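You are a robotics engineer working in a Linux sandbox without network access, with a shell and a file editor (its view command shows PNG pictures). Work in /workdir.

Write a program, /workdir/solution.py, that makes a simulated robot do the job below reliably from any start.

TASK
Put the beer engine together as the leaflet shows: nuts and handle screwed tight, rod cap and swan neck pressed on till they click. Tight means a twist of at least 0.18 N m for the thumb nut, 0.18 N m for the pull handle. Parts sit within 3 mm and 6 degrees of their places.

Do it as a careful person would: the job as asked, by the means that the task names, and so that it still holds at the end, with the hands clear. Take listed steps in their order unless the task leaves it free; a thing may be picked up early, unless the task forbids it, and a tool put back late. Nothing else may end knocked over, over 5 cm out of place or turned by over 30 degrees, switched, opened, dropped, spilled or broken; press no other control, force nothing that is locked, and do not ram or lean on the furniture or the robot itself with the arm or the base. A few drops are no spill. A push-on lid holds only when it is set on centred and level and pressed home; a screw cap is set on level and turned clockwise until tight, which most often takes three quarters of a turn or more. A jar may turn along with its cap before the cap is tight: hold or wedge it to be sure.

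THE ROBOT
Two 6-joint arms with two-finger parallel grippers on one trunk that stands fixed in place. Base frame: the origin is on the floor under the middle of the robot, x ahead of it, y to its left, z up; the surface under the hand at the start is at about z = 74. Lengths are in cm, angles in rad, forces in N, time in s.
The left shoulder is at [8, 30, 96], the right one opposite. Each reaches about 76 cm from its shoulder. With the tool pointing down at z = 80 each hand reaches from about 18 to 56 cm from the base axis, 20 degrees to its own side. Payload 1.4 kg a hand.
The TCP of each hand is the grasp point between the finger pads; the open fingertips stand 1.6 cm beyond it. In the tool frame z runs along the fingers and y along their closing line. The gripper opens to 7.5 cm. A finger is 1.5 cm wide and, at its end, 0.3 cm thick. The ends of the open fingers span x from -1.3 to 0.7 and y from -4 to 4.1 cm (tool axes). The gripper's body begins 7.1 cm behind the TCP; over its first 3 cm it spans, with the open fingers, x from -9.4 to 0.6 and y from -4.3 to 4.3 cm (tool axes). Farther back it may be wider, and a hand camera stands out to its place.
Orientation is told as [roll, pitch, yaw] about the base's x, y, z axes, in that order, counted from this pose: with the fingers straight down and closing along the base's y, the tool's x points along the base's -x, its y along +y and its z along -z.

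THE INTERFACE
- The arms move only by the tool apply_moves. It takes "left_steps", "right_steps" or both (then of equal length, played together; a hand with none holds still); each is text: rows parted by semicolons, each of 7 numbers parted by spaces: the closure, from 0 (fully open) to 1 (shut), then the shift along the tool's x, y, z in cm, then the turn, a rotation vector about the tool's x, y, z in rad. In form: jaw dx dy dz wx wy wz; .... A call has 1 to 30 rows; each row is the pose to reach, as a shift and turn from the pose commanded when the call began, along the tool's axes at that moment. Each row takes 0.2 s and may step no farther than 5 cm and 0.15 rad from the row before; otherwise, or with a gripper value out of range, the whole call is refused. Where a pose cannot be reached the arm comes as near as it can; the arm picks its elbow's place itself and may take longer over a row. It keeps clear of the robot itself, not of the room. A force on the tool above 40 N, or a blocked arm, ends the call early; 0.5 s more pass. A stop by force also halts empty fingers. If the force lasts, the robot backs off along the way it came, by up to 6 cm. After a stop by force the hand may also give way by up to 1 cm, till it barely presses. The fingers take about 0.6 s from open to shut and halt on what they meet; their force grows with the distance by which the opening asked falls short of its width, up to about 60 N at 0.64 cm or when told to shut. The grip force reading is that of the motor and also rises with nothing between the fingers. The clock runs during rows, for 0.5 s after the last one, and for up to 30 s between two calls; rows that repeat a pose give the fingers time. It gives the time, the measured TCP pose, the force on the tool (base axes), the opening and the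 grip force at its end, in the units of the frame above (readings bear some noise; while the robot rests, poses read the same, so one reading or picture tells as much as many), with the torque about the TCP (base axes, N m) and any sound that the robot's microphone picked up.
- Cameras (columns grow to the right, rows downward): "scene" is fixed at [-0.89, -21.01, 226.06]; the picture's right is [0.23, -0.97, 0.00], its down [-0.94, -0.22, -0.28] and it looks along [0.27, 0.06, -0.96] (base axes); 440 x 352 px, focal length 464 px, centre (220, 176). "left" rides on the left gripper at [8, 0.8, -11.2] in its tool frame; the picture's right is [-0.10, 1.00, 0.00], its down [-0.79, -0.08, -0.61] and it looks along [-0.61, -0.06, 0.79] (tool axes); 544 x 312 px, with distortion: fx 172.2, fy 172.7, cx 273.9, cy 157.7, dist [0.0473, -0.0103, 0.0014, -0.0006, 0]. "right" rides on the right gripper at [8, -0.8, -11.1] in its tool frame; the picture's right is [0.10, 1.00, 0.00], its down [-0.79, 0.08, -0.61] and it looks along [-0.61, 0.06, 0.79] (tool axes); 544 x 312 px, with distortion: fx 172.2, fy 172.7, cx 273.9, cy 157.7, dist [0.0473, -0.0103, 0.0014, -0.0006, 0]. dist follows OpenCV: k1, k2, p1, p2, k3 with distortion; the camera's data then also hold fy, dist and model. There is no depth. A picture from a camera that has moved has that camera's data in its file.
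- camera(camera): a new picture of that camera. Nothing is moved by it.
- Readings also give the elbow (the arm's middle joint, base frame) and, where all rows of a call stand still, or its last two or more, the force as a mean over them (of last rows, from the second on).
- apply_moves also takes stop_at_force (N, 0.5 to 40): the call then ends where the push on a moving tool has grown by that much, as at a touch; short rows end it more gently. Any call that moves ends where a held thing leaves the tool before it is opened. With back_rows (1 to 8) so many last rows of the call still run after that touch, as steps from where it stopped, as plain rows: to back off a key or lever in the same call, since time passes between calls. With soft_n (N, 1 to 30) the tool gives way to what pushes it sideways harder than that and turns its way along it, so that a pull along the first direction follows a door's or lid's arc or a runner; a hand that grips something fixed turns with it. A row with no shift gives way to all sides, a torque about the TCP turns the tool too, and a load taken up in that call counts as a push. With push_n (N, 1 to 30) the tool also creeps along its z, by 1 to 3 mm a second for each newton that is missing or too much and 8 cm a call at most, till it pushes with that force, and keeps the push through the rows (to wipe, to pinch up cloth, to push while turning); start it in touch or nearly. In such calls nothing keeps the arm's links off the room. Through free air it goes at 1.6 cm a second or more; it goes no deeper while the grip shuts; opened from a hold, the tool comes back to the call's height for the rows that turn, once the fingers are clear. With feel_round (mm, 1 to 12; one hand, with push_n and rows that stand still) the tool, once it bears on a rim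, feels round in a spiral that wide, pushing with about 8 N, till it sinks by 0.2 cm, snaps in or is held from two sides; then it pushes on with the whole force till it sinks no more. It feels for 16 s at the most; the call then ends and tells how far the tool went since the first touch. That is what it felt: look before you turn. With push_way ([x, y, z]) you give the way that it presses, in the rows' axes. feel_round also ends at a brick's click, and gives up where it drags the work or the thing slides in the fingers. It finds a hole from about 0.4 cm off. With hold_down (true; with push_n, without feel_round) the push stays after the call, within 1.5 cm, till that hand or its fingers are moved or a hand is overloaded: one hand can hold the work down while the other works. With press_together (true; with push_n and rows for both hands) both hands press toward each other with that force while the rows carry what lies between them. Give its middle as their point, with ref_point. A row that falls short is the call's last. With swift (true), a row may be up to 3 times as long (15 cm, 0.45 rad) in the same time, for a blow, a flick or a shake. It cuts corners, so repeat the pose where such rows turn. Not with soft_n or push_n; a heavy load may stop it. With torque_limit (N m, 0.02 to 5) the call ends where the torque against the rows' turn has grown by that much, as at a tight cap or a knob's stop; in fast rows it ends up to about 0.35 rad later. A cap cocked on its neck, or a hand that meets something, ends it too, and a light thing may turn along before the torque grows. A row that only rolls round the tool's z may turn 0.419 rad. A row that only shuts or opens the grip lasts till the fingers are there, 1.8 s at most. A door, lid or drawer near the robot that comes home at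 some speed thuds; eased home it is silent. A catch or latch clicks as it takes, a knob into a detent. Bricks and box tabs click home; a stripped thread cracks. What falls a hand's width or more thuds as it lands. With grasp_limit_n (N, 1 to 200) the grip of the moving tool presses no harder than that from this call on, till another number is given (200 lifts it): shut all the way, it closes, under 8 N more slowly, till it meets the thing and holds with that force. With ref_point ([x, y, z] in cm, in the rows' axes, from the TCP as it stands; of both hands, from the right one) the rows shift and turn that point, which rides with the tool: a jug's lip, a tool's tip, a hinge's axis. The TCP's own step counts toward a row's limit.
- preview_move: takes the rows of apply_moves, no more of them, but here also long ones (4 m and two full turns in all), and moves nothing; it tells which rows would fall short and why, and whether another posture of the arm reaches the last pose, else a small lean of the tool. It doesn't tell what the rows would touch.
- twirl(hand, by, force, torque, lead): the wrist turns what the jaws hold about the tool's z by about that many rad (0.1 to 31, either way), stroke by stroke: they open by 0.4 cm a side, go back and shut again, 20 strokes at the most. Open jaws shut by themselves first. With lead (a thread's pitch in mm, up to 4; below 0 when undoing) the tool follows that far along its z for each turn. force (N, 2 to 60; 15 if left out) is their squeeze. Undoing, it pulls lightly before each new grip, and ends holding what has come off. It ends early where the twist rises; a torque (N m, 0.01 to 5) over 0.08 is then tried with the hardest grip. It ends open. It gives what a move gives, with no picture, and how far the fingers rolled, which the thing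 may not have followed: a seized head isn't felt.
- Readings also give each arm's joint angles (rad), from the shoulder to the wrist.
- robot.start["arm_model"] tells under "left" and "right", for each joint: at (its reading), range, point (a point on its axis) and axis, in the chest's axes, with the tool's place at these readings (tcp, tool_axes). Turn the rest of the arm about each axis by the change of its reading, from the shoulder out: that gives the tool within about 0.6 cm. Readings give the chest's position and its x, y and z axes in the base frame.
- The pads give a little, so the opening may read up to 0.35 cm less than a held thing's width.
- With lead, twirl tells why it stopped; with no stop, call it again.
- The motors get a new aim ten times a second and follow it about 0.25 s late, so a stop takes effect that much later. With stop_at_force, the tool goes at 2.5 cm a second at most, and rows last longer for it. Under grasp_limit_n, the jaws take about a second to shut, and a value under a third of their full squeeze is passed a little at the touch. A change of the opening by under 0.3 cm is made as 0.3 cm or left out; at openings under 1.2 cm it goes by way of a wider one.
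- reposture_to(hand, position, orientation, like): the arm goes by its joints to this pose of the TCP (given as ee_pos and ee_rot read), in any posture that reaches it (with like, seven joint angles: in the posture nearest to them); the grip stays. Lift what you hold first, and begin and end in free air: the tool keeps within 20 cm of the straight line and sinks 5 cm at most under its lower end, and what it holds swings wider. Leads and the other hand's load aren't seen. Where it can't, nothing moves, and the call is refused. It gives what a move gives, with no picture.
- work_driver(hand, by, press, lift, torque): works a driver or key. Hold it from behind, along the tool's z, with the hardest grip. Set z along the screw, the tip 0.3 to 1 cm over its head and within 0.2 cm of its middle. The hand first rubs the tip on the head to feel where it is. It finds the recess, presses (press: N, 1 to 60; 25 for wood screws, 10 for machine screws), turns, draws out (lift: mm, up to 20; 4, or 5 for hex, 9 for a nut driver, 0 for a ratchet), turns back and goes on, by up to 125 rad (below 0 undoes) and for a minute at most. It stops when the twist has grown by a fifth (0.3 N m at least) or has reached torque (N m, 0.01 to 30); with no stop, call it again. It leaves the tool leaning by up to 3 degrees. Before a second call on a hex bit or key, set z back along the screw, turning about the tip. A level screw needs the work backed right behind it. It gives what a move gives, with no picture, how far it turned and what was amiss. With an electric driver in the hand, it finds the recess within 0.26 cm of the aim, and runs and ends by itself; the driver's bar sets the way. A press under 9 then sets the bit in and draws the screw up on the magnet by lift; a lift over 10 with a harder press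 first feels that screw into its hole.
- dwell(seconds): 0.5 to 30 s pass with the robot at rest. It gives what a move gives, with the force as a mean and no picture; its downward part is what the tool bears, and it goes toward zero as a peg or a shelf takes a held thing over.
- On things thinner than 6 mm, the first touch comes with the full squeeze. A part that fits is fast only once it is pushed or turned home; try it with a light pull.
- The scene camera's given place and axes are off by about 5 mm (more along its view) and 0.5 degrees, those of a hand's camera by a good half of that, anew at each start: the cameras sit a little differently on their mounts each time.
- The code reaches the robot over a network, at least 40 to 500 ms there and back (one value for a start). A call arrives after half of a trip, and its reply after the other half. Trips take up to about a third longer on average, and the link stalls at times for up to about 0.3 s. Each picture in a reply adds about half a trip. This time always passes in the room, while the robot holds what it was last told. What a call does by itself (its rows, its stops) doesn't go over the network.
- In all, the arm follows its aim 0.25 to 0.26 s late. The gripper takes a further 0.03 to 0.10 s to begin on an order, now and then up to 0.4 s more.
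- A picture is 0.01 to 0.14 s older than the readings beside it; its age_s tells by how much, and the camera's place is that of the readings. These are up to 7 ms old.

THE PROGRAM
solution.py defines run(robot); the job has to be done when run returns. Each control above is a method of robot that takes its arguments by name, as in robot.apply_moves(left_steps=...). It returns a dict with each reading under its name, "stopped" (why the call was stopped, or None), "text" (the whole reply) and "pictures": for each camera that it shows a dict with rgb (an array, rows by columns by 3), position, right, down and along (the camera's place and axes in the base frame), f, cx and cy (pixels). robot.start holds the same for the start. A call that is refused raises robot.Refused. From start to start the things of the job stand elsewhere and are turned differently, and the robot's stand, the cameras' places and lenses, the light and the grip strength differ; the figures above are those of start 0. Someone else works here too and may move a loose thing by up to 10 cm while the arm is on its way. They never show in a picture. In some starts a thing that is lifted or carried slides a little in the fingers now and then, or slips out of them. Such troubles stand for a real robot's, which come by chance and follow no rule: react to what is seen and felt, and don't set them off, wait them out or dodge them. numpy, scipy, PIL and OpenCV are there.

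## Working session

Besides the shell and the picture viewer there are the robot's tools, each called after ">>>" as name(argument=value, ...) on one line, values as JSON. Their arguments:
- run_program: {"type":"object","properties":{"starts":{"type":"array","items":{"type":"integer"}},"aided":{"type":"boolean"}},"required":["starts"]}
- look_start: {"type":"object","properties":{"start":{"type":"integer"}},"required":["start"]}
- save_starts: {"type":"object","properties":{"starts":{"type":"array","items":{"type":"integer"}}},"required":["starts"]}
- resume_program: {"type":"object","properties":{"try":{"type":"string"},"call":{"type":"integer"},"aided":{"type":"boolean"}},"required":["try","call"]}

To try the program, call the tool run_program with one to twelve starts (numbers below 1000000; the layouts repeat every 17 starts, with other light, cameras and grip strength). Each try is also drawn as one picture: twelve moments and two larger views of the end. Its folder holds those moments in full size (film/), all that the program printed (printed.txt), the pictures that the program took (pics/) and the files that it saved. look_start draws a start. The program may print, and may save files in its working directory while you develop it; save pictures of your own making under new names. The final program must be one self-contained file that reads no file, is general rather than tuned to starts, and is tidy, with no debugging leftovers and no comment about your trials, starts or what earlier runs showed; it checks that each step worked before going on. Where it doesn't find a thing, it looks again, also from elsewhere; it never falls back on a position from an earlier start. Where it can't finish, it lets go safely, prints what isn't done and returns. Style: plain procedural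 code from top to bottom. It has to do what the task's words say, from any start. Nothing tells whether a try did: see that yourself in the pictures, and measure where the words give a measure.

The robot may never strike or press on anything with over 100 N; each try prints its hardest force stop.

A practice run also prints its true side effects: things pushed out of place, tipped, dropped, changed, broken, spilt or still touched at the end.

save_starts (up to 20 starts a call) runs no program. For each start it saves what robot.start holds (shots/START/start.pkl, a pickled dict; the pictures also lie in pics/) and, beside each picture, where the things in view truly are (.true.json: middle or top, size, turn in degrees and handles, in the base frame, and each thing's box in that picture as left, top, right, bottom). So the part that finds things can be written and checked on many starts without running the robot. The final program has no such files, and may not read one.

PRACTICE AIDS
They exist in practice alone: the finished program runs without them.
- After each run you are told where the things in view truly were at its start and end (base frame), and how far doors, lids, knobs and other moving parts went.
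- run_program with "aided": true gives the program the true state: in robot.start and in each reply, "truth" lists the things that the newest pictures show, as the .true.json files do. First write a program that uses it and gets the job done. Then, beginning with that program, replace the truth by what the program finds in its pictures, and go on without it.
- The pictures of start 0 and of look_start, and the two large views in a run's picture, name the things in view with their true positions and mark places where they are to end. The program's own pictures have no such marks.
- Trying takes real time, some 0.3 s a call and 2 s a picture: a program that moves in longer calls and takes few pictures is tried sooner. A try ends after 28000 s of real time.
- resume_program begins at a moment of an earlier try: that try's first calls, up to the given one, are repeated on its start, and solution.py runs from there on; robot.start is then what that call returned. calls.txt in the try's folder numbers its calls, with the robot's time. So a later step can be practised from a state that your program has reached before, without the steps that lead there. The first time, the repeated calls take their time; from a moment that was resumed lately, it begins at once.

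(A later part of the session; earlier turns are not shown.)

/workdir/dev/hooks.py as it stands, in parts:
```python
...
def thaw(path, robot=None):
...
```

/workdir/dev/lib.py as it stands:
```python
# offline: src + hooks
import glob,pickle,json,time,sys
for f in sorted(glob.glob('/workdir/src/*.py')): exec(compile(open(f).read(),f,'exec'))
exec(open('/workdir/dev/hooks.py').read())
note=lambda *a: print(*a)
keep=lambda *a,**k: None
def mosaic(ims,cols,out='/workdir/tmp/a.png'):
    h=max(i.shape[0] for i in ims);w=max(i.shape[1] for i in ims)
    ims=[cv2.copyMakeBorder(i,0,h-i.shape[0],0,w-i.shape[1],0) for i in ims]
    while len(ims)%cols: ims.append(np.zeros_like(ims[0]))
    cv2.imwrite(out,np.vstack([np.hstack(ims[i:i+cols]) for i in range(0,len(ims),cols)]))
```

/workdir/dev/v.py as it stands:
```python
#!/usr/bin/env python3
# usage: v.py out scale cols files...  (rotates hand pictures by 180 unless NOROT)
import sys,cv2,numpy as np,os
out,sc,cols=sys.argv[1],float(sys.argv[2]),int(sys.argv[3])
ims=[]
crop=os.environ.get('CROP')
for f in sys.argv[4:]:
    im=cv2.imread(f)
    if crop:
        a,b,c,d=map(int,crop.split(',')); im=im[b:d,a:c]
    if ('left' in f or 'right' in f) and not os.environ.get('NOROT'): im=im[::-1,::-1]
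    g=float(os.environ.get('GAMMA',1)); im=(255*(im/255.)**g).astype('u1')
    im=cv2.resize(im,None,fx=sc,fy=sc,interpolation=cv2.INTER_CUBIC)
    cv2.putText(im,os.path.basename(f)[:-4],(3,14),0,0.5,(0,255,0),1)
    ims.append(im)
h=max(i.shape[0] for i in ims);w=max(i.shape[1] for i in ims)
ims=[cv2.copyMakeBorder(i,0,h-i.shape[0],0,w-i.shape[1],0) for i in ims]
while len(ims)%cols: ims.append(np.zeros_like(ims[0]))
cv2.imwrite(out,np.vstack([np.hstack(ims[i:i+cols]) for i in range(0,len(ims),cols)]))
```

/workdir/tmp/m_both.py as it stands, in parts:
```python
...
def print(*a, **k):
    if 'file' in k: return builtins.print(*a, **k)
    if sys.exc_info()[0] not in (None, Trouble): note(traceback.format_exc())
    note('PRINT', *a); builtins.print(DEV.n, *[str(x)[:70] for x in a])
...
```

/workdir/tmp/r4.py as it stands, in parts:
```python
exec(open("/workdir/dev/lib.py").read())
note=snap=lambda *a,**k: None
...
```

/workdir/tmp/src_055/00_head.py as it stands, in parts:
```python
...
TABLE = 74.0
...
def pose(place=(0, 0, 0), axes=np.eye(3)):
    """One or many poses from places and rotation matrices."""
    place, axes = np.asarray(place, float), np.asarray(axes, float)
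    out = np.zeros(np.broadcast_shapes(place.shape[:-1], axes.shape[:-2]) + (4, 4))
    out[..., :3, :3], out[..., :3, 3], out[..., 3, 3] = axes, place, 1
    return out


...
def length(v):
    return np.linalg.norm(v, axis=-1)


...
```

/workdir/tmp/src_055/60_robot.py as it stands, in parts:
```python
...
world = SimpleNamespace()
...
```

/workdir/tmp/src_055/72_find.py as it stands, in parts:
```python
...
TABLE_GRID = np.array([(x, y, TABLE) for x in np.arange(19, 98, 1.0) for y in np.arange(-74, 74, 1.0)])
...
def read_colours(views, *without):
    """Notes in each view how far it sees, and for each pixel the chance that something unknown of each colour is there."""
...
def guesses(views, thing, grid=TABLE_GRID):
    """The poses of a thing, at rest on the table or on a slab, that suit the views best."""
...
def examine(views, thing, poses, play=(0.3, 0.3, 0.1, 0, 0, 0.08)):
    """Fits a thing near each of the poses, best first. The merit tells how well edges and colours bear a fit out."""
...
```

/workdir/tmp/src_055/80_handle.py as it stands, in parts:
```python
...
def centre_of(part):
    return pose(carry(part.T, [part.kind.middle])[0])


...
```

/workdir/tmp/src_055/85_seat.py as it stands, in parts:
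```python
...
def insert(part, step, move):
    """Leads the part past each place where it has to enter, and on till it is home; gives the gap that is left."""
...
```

```bash
cd /workdir && sed -n 150,260p dev/hooks.py; cat tmp/v.py; python3 tmp/v.py '055_start72/ck/042*_v_*'
```

```text
    view = views[0]
    if len(views) > 1: return
    note('load', part.name, f'score {r.score:.2f}', r.counts, 'x', r.x, truth_of(part))
    snap('load ' + part.name, [view], centre_of(part)[:3, 3], max(2.5, .7 * part.kind.span.max()), [part])
    keep('v load ' + part.name, views=[view], part=part)
wrap_fn('find_in_hand', _load)

def _measure(r, arm, support=None, *a, **k):
    part = arm.load
    if k.get('afresh') and hasattr(DEV, 'G'): note('INHAND', part.name, six(pose((part.in_hand @ pose(part.kind.middle))[:3, 3] - (inverse(DEV.G) @ pose(part.kind.middle))[:3, 3], (part.in_hand @ DEV.G)[:3, :3])))
    note('measure', part.name, eng(part.T), 'scores', r.scores, r.counts, 'x', np.abs(r.x[:24]).reshape(4, 6).max(1).round(1), truth_of(part), ('| sup ' + eng(support.T)) if support else '')
    snap('measure ' + part.name, r.views, part.T[:3, 3], max(4, .55 * part.kind.span[:2].max()), [part, BASE, support])
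    keep('v measure ' + part.name, views=r.views, part=part, support=support)
wrap_fn('measure', _measure)

def _plan(m, part, *a, **k):
    T = inverse(world.engine) @ m.place @ m.G; DEV.G = m.G
    note('PLAN', part.name, m.arm.side, f'score {m.score:.2f} final {m.final} width {m.width} tilt {np.degrees(np.arccos(np.clip(-T[2,2],-1,1))):.0f} az {np.degrees(np.arctan2(-T[0,2],T[1,2])):.0f} G', m.G[:3, 3])
wrap_fn('plan_move', _plan)

def _sights(r, views, part):
    DEV.views = views; DEV.kept = len(r)
wrap_fn('seat_sights', _sights)
def _spout(r, part):
    note('SPOUT', round(np.degrees(r), 1), eng(part.T), DEV.kept, len(DEV.views), truth_of(part))
    keep('v spout', views=DEV.views, part=part)
wrap_fn('spout_angle', _spout)

def _seat(r, part, *a):
    r.views = DEV.views
    note('CHECK', part.name, eng(part.T), 'scores', r.scores, truth_of(part))
    snap('check ' + part.name, r.views, centre_of(part)[:3, 3], max(4, .6 * part.kind.span.max()), [part, BASE])
    keep('v check ' + part.name, views=r.views, part=part)
wrap_fn('check_seat', _seat)

_play = play_rows
def play_rows(arm, aims, jaws=None, **o):
    before = arm.aim; r = _play(arm, aims, jaws, **o)
    with open('moves.txt', 'a') as f:
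        print(DEV.n, int(arm.side == 'right'), int(arm.load is not None), len(aims), *np.r_[joints(arm.side, np.concatenate([before[None], aims])[-2]), joints(arm.side, arm.aim), joints(arm.side, arm.read), arm.force, arm.torque].round(5), file=f)
    return r

_outside = find_from_outside
def find_from_outside(arm, places, busy):
    global fit
    part = arm.load; before = now(arm); _fit = fit; got = []
    def spy(*a, **k):
        r = _fit(*a, **k); got[:] = a[0], r; return r
    fit = spy
    try: _outside(arm, places, busy)
    finally: fit = _fit
    if len(got[0]) == 2:
        part.T = got[1].T; views = [v for v, _ in got[0]]
        note('OUTSIDE', part.name, world.engine[:3, :3].T @ (now(arm) - before)[:3, 3], got[1].scores, got[1].counts, [(inverse(world.engine) @ v.T)[:3, 3].round() for v in views], truth_of(part))
        keep('v outside', views=views, part=part)
    else: note('OUTSIDE not located')
import sys; sys.path.insert(0,'dev')
from lib import *
ims=[]
for pat in sys.argv[1:]:
    d=thaw(sorted(glob.glob('runs/'+pat))[0]); part,views=d['part'],d['views']
    for v in views:
        im=np.ascontiguousarray(cv2.resize(v.picture['rgb'][:,:,::-1],None,fx=1.5,fy=1.5,interpolation=cv2.INTER_CUBIC))
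        hid,body=landmark(v)
        for (b,T,c),col in (((body,world.engine,hid),(0,255,255)),((part.shape,part.T,cover(v,part)),(0,255,0))):
            _,pts,_,_=seen_edges(v,b,T,c)
            for u in project(v,pts)*1.5+.25: cv2.circle(im,(int(u[0]),int(u[1])),0,col,-1)
        ims.append(im[::-1,::-1].copy())
mosaic(ims,2)
```

View /workdir/tmp/a.png

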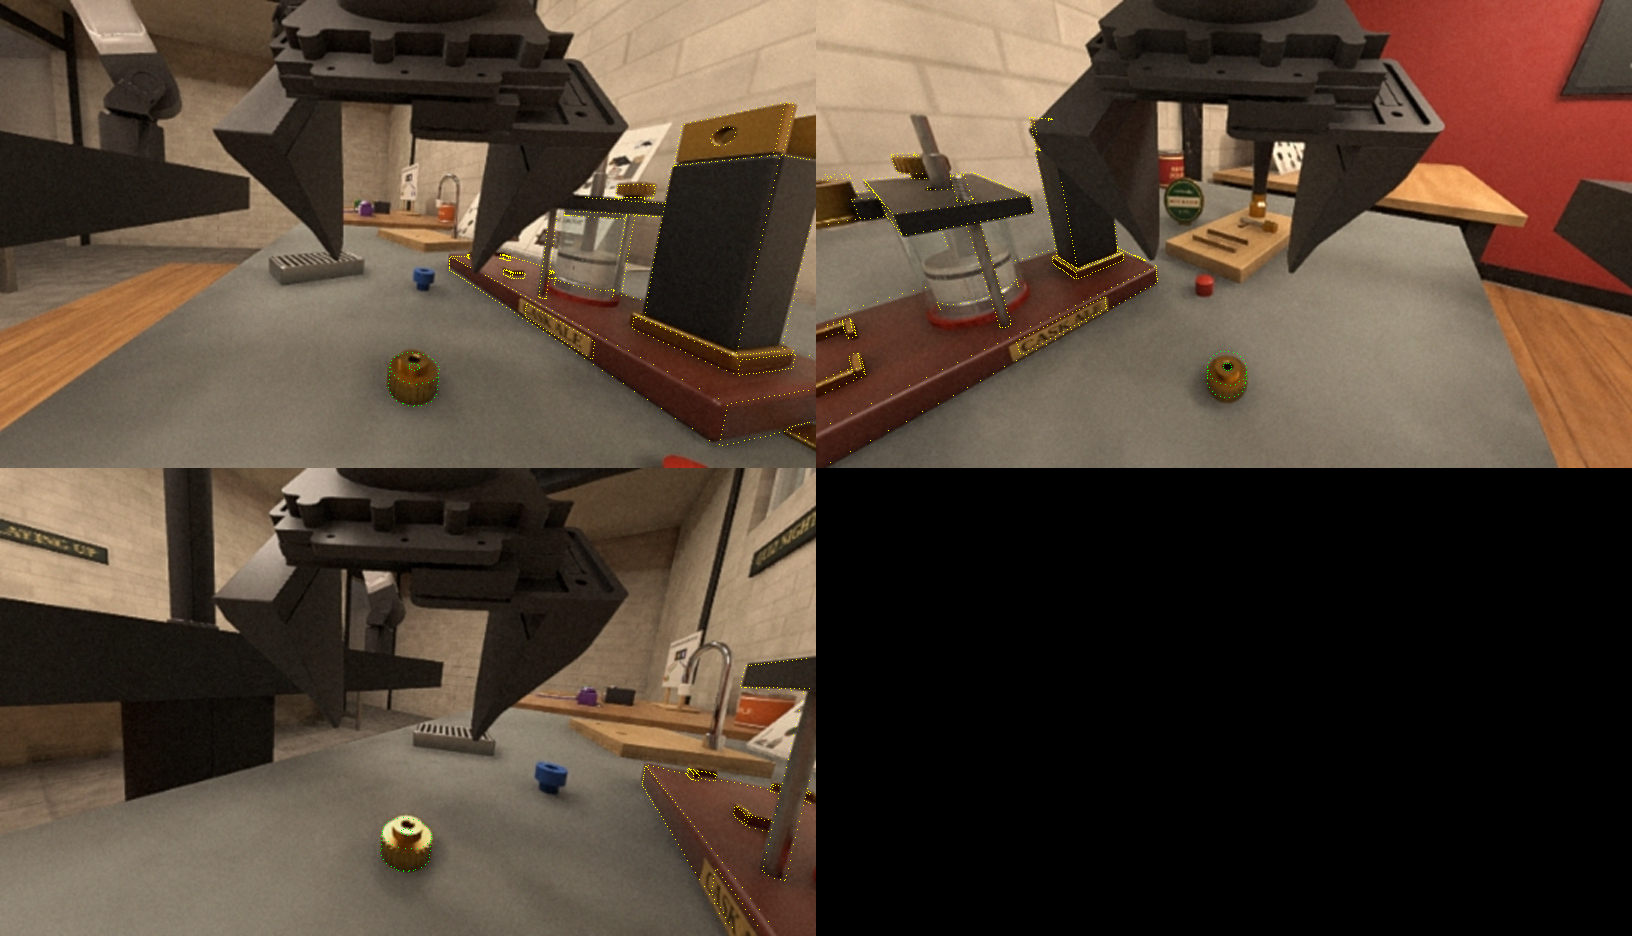

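```bash
cd /workdir && cat dev/lib.py | head -40; cat > tmp/flip.py <<'E'
import sys; sys.path.insert(0,'dev')
exec(open("dev/lib.py").read())
d=thaw('runs/055_start72/ck/0422_v_close_thumb_nut.pkl'); part,views=d['part'],d['views']
print(TABLE, world.engine[:3,3], part.T[:3,3])
read_colours(views,part)
mid=centre_of(part)[:3,3]
grid = TABLE_GRID[length((TABLE_GRID - mid)[:, :2]) < 5]
for f in examine(views,part,[part.T,*guesses(views, part, np.repeat(grid, 8, 0))]):
    print(f.T[:3,3],f.T[2,2].round(2),f.scores,round(f.merit,3),round(f.colour,2))
for r in part.kind.rests:
    T=pose([mid[0],mid[1],TABLE])@r
    f=examine(views,part,[T])[0]
    print('rest',f.T[:3,3],f.T[2,2].round(2),f.scores,round(f.merit,3),round(f.colour,2))
E
OMP_NUM_THREADS=1 python3 tmp/flip.py; cat src/30_vision.py
```

```text
# offline: src + hooks
import glob,pickle,json,time,sys
for f in sorted(glob.glob('/workdir/src/*.py')): exec(compile(open(f).read(),f,'exec'))
exec(open('/workdir/dev/hooks.py').read())
note=lambda *a: print(*a)
keep=lambda *a,**k: None
def mosaic(ims,cols,out='/workdir/tmp/a.png'):
    h=max(i.shape[0] for i in ims);w=max(i.shape[1] for i in ims)
    ims=[cv2.copyMakeBorder(i,0,h-i.shape[0],0,w-i.shape[1],0) for i in ims]
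    while len(ims)%cols: ims.append(np.zeros_like(ims[0]))
    cv2.imwrite(out,np.vstack([np.hstack(ims[i:i+cols]) for i in range(0,len(ims),cols)]))
74.0 [56.95  2.62 74.  ] [38.21 -4.63 73.76]
[38.16 -4.47 75.62] -1.0 [0.5  0.4  0.32] 0.467 0.57
[38.22 -4.6  73.71] 1.0 [0.39 0.44 0.22] 0.414 0.55
[38.18 -4.64 73.8 ] 1.0 [0.42 0.26 0.23] 0.36 0.57
[38.2  -4.67 73.81] 1.0 [0.28 0.39 0.2 ] 0.343 0.61
[38.32 -4.75 75.27] 0.0 [0.09 0.14 0.39] 0.227 0.39
[37.8  -4.18 75.22] 0.0 [0.25 0.12 0.15] 0.195 0.45
[38.38 -4.1  75.27] 0.0 [0.09 0.3  0.1 ] 0.183 0.45
rest [38.19 -4.66 73.81] 1.0 [0.27 0.4  0.2 ] 0.339 0.51
rest [38.77 -4.04 75.29] 0.0 [0.05 0.08 0.16] 0.108 0.39
rest [38.17 -4.48 75.63] -1.0 [0.5  0.44 0.28] 0.468 0.56


# ---------------------------------------------------------------- pictures

def smoothed(rgb):
    return cv2.GaussianBlur(rgb.astype("f4"), (0, 0), 0.7) + 8


def prepare(picture):
    """A picture with its lens, its told pose and its colour gradients."""
    tone = 16 * np.sqrt(smoothed(picture["rgb"]))
    gx = cv2.Scharr(tone, -1, 1, 0, scale=1 / 32)
    gy = cv2.Scharr(tone, -1, 0, 1, scale=1 / 32)
    xx, xy, yy = (gx * gx).sum(2), (gx * gy).sum(2), (gy * gy).sum(2)
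    grain = float(np.percentile(xx + yy, 35))
    slant = np.dstack([xx - yy, 2 * xy]) / (xx + yy + 8 * grain + 3)[..., None]
    axes = Rotation.from_matrix(np.stack([picture[k] for k in ("right", "down", "along")], 1)).as_matrix()
    return SimpleNamespace(
        rgb=picture["rgb"], gx=np.int16(64 * gx), gy=np.int16(64 * gy), grain=grain, slant=slant,
        size=np.array(tone.shape[1::-1]), T=pose(picture["position"], axes),
        focal=np.float32([picture["f"], picture.get("fy", picture["f"])]),
        centre=np.float32([picture["cx"], picture["cy"]]) - 0.5, dist=np.float32(picture.get("dist", np.zeros(5))))


def lens(view, local):
    """Pixels of points given in the camera's frame; points out of sight land far outside."""
    z = np.maximum(local[..., 2], 1e-3)
    x, y = local[..., 0] / z, local[..., 1] / z
    r = x * x + y * y
    k1, k2, p1, p2, k3 = view.dist
    gain = 1 + r * (k1 + r * (k2 + r * k3))
    bent = np.stack([x * gain + 2 * p1 * x * y + p2 * (r + 2 * x * x),
                     y * gain + p1 * (r + 2 * y * y) + 2 * p2 * x * y], -1)
    return np.where((r < 3.6)[..., None], bent * view.focal + view.centre, -999)


def project(view, points):
    camera = view.T.astype(points.dtype)
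    return lens(view, (points - camera[:3, 3]) @ camera[:3, :3])


def inside(view, pixels, border=2):
    return np.all((pixels >= border) & (pixels <= view.size - 1 - border), -1)


def sample(image, pixels):
    """Image values at pixels given as rows x columns x 2."""
    return cv2.remap(image, pixels.astype("f4"), None, cv2.INTER_LINEAR)


def seen_edges(view, body, T, cover=None):
    """The edge points of a shape that this view shows: index, place, pixel and normal in the picture."""
    eye = view.T[:3, 3]
    points, tangents, real = outline(body, carry(inverse(T), [eye])[0])
    points, tangents = carry(T, points), tangents @ T[:3, :3].T
    pixels = project(view, points)
    run = project(view, points + 0.02 * tangents) - pixels
    depth = length(points - eye)
    keep = np.flatnonzero(real & inside(view, pixels, 3) & (length(run) * depth > 0.006 * view.focal[0]))
    if len(keep):
        hits = first_hits(gather([(body, T)]), eye, points[keep], -0.02).min(0)
        if cover is not None:
            hits = np.minimum(hits, first_hits(cover, eye, points[keep], 0.1).min(0) + 0.25 / depth[keep])
        keep = keep[hits > 1 - 0.03 / depth[keep]]
    return keep, points[keep], pixels[keep], unit(run[keep]) @ np.array([[0, 1], [-1, 0]])


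def find_edges(view, pixels, normals, reach):
    """Looks along each normal for the picture's edge; gives its offset in pixels and a weight."""
    offsets = np.arange(-np.ceil(2 * reach) - 1, np.ceil(2 * reach) + 2) / 2
    tangents = normals @ np.array([[0, 1], [-1, 0]])
    spots = pixels[:, None] + offsets[:, None] * normals[:, None]
    gx, gy = (sum(sample(g, spots + s * tangents[:, None]) / 192 for s in (-1, 0, 1)) for g in (view.gx, view.gy))
    across = np.sum((gx * normals[:, :1, None] + gy * normals[:, 1:, None]) ** 2, 2)
    along = np.sum((gx * tangents[:, :1, None] + gy * tangents[:, 1:, None]) ** 2, 2)
    power = np.sqrt(across)
    left, middle, right = power[:, :-2], power[:, 1:-1], power[:, 2:]
    clear = (np.maximum(across - 3 * along, 0) / (across + 5 * view.grain + 3))[:, 1:-1]
    merit = clear * ((middle >= left) & (middle > right)) * middle ** 0.3 * np.exp(-(offsets[1:-1] / reach) ** 2)
    pick = np.arange(len(pixels)), merit.argmax(1)
    curve = np.minimum(left - 2 * middle + right, -1e-6)[pick]
    found = offsets[1:-1][pick[1]] + np.clip(0.25 * (left - right)[pick] / curve, -0.25, 0.25)
    return found, clear[pick] * (merit[pick] > 0)


def pixel_slopes(view, points, pixels, frame):
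    """How the pixels move with a shift and turn of the points in the frame's axes (n x 2 x 6)."""
    axes = frame[:3, :3].T
    moves = np.concatenate([np.broadcast_to(axes[:, None], (3,) + points.shape),
                            np.cross(axes[:, None], points - frame[:3, 3])])
    return np.moveaxis(project(view, points + 1e-4 * moves) - pixels, 0, -1) / 1e-4


def agreement(view, pixels, normals, blur=0.0):
    """How well the picture's edges run across the normals at these pixels, from -1 to 1 each."""
    field = cv2.GaussianBlur(view.slant, (0, 0), blur) if blur else view.slant
    doubled = np.stack([normals[..., 0] ** 2 - normals[..., 1] ** 2, 2 * normals[..., 0] * normals[..., 1]], -1)
    return np.sum(sample(field, pixels) * doubled, -1)


def moved(T, frame, step):
    """A pose after a shift and turn that are given in the frame."""
    return frame @ twist(step) @ inverse(frame) @ T


def refine(pairs, frame, start, reaches):
    """Moves shapes onto the edges of pictures by robust least squares.

    Each pair is a view, the solids that may hide things in it, a shape, its pose and its play. The
    unknowns x have a standard normal prior, and move the shape against that view by play @ x in the frame.
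    """
    x = np.array(start, float)
    for reach in reaches:
        rows = [np.zeros((0, len(x) + 3))]
        for number, (view, cover, body, T, play) in enumerate(pairs):
            _, points, pixels, normals = seen_edges(view, body, moved(T, frame, play @ x), cover)
            if len(points):
                slope = pixel_slopes(view, points, pixels, frame @ pose((play @ x)[:3]))
                rows.append(np.column_stack([np.einsum("ni,nij->nj", normals, slope) @ play,
                                             *find_edges(view, pixels, normals, reach), [number] * len(points)]))
        rows = np.vstack(rows)
        A, (offsets, clear, owner), step = rows[:, :-3], rows[:, -3:].T, 0 * x
        for scale in (0.7 * reach, 0.45 * reach, 0.3 * reach):
            weights = 0.6 * clear / (1 + ((offsets - A @ step) / scale) ** 2) ** 2 / max(1, reach / 2) ** 2
            known = A.T @ (A * weights[:, None]) + np.eye(len(x))
            step = np.linalg.solve(known, A.T @ (weights * offsets) - x)
        x += step
    support = np.bincount(owner.astype(int), clear * np.exp(-((offsets - A @ step) / 0.9) ** 2), len(pairs))
    counts = np.bincount(owner.astype(int), minlength=len(pairs))
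    return SimpleNamespace(x=x, doubt=np.linalg.inv(known), counts=counts, scores=support / (counts + 8),
                           count=counts.sum(), score=support.sum() / (counts.sum() + 8))


def ray_play(view, cover, body, T, frame):
    """A shift along the sight line that stands for the doubt about how large a shape looks."""
    points = seen_edges(view, body, T, cover)[1]
    middle = points.mean(0) if len(points) else T[:3, 3]
    way = middle - view.T[:3, 3]
    return np.r_[0.04 * way @ frame[:3, :3] / length(np.cross(points - middle, unit(way))).max(initial=1), 0, 0, 0]


def fit(sights, body, T, frame, play, tries=3, loose=False):
    """Searches the prior's range for the pose that suits the (view, cover) pairs best and refines it.

    A loose fit does not trust the shape's apparent size. The result holds the play that is left.
    """
    play = np.diag(play)[:, np.array(play) > 0] if np.ndim(play) == 1 else play
    n, seen = play.shape[1], []
    for view, cover in sights:
        _, points, pixels, normals = seen_edges(view, body, T, cover)
        thin = slice(None, None, len(points) // 250 + 1)
        if len(points):
            seen.append((view, points[thin], normals[thin],
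                         pixel_slopes(view, points[thin], pixels[thin], frame) @ play))
    starts = [np.zeros(n)]
    sway = max([np.median(length(np.einsum("ni,nij->nj", normals, slope))) for _, _, normals, slope in seen] + [0])
    if sway > 0.8 and tries > 1:
        chance = np.random.default_rng(0)
        crowd = chance.normal(0, 1.2, (900, n))
        for blur, scatter in ((min(sway / 4, 3), 0.4), (min(sway / 8, 2), 0.2), (0.7, 0)):
            moves = moved(np.eye(4), frame, crowd @ play.T)
            merit = np.hstack([agreement(view, project(view, carry(moves, points)), normals, blur)
                               for view, points, normals, _ in seen]).mean(1)
            best = crowd[np.argsort(-merit * np.exp(-0.01 * np.sum(crowd ** 2, 1)))[:60]]
            crowd = np.vstack([best, np.repeat(best, 12, 0) + chance.normal(0, scatter, (720, n))])
        for x in best:
            apart = [np.sqrt(np.mean((seen[0][3] @ (x - other)) ** 2)) for other in starts[1:]]
            if len(starts) < tries and min(apart + [9]) > 1.5:
                starts.append(x)
    pairs = [(view, cover, body, T, np.hstack([play, np.outer(ray_play(view, cover, body, T, frame), loose * own)]))
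             for (view, cover), own in zip(sights, np.eye(len(sights)))]
    found = max((refine(pairs, frame, np.r_[x, np.zeros(len(sights))], (4, 2.5, 1.6)) for x in starts),
                key=lambda f: f.score * np.exp(-0.01 * f.x @ f.x))
    found = refine(pairs, frame, found.x, (1.6, 1.4))
    found.T, found.play = moved(T, frame, play @ found.x[:n]), play @ np.linalg.cholesky(found.doubt[:n, :n])
    return found
```

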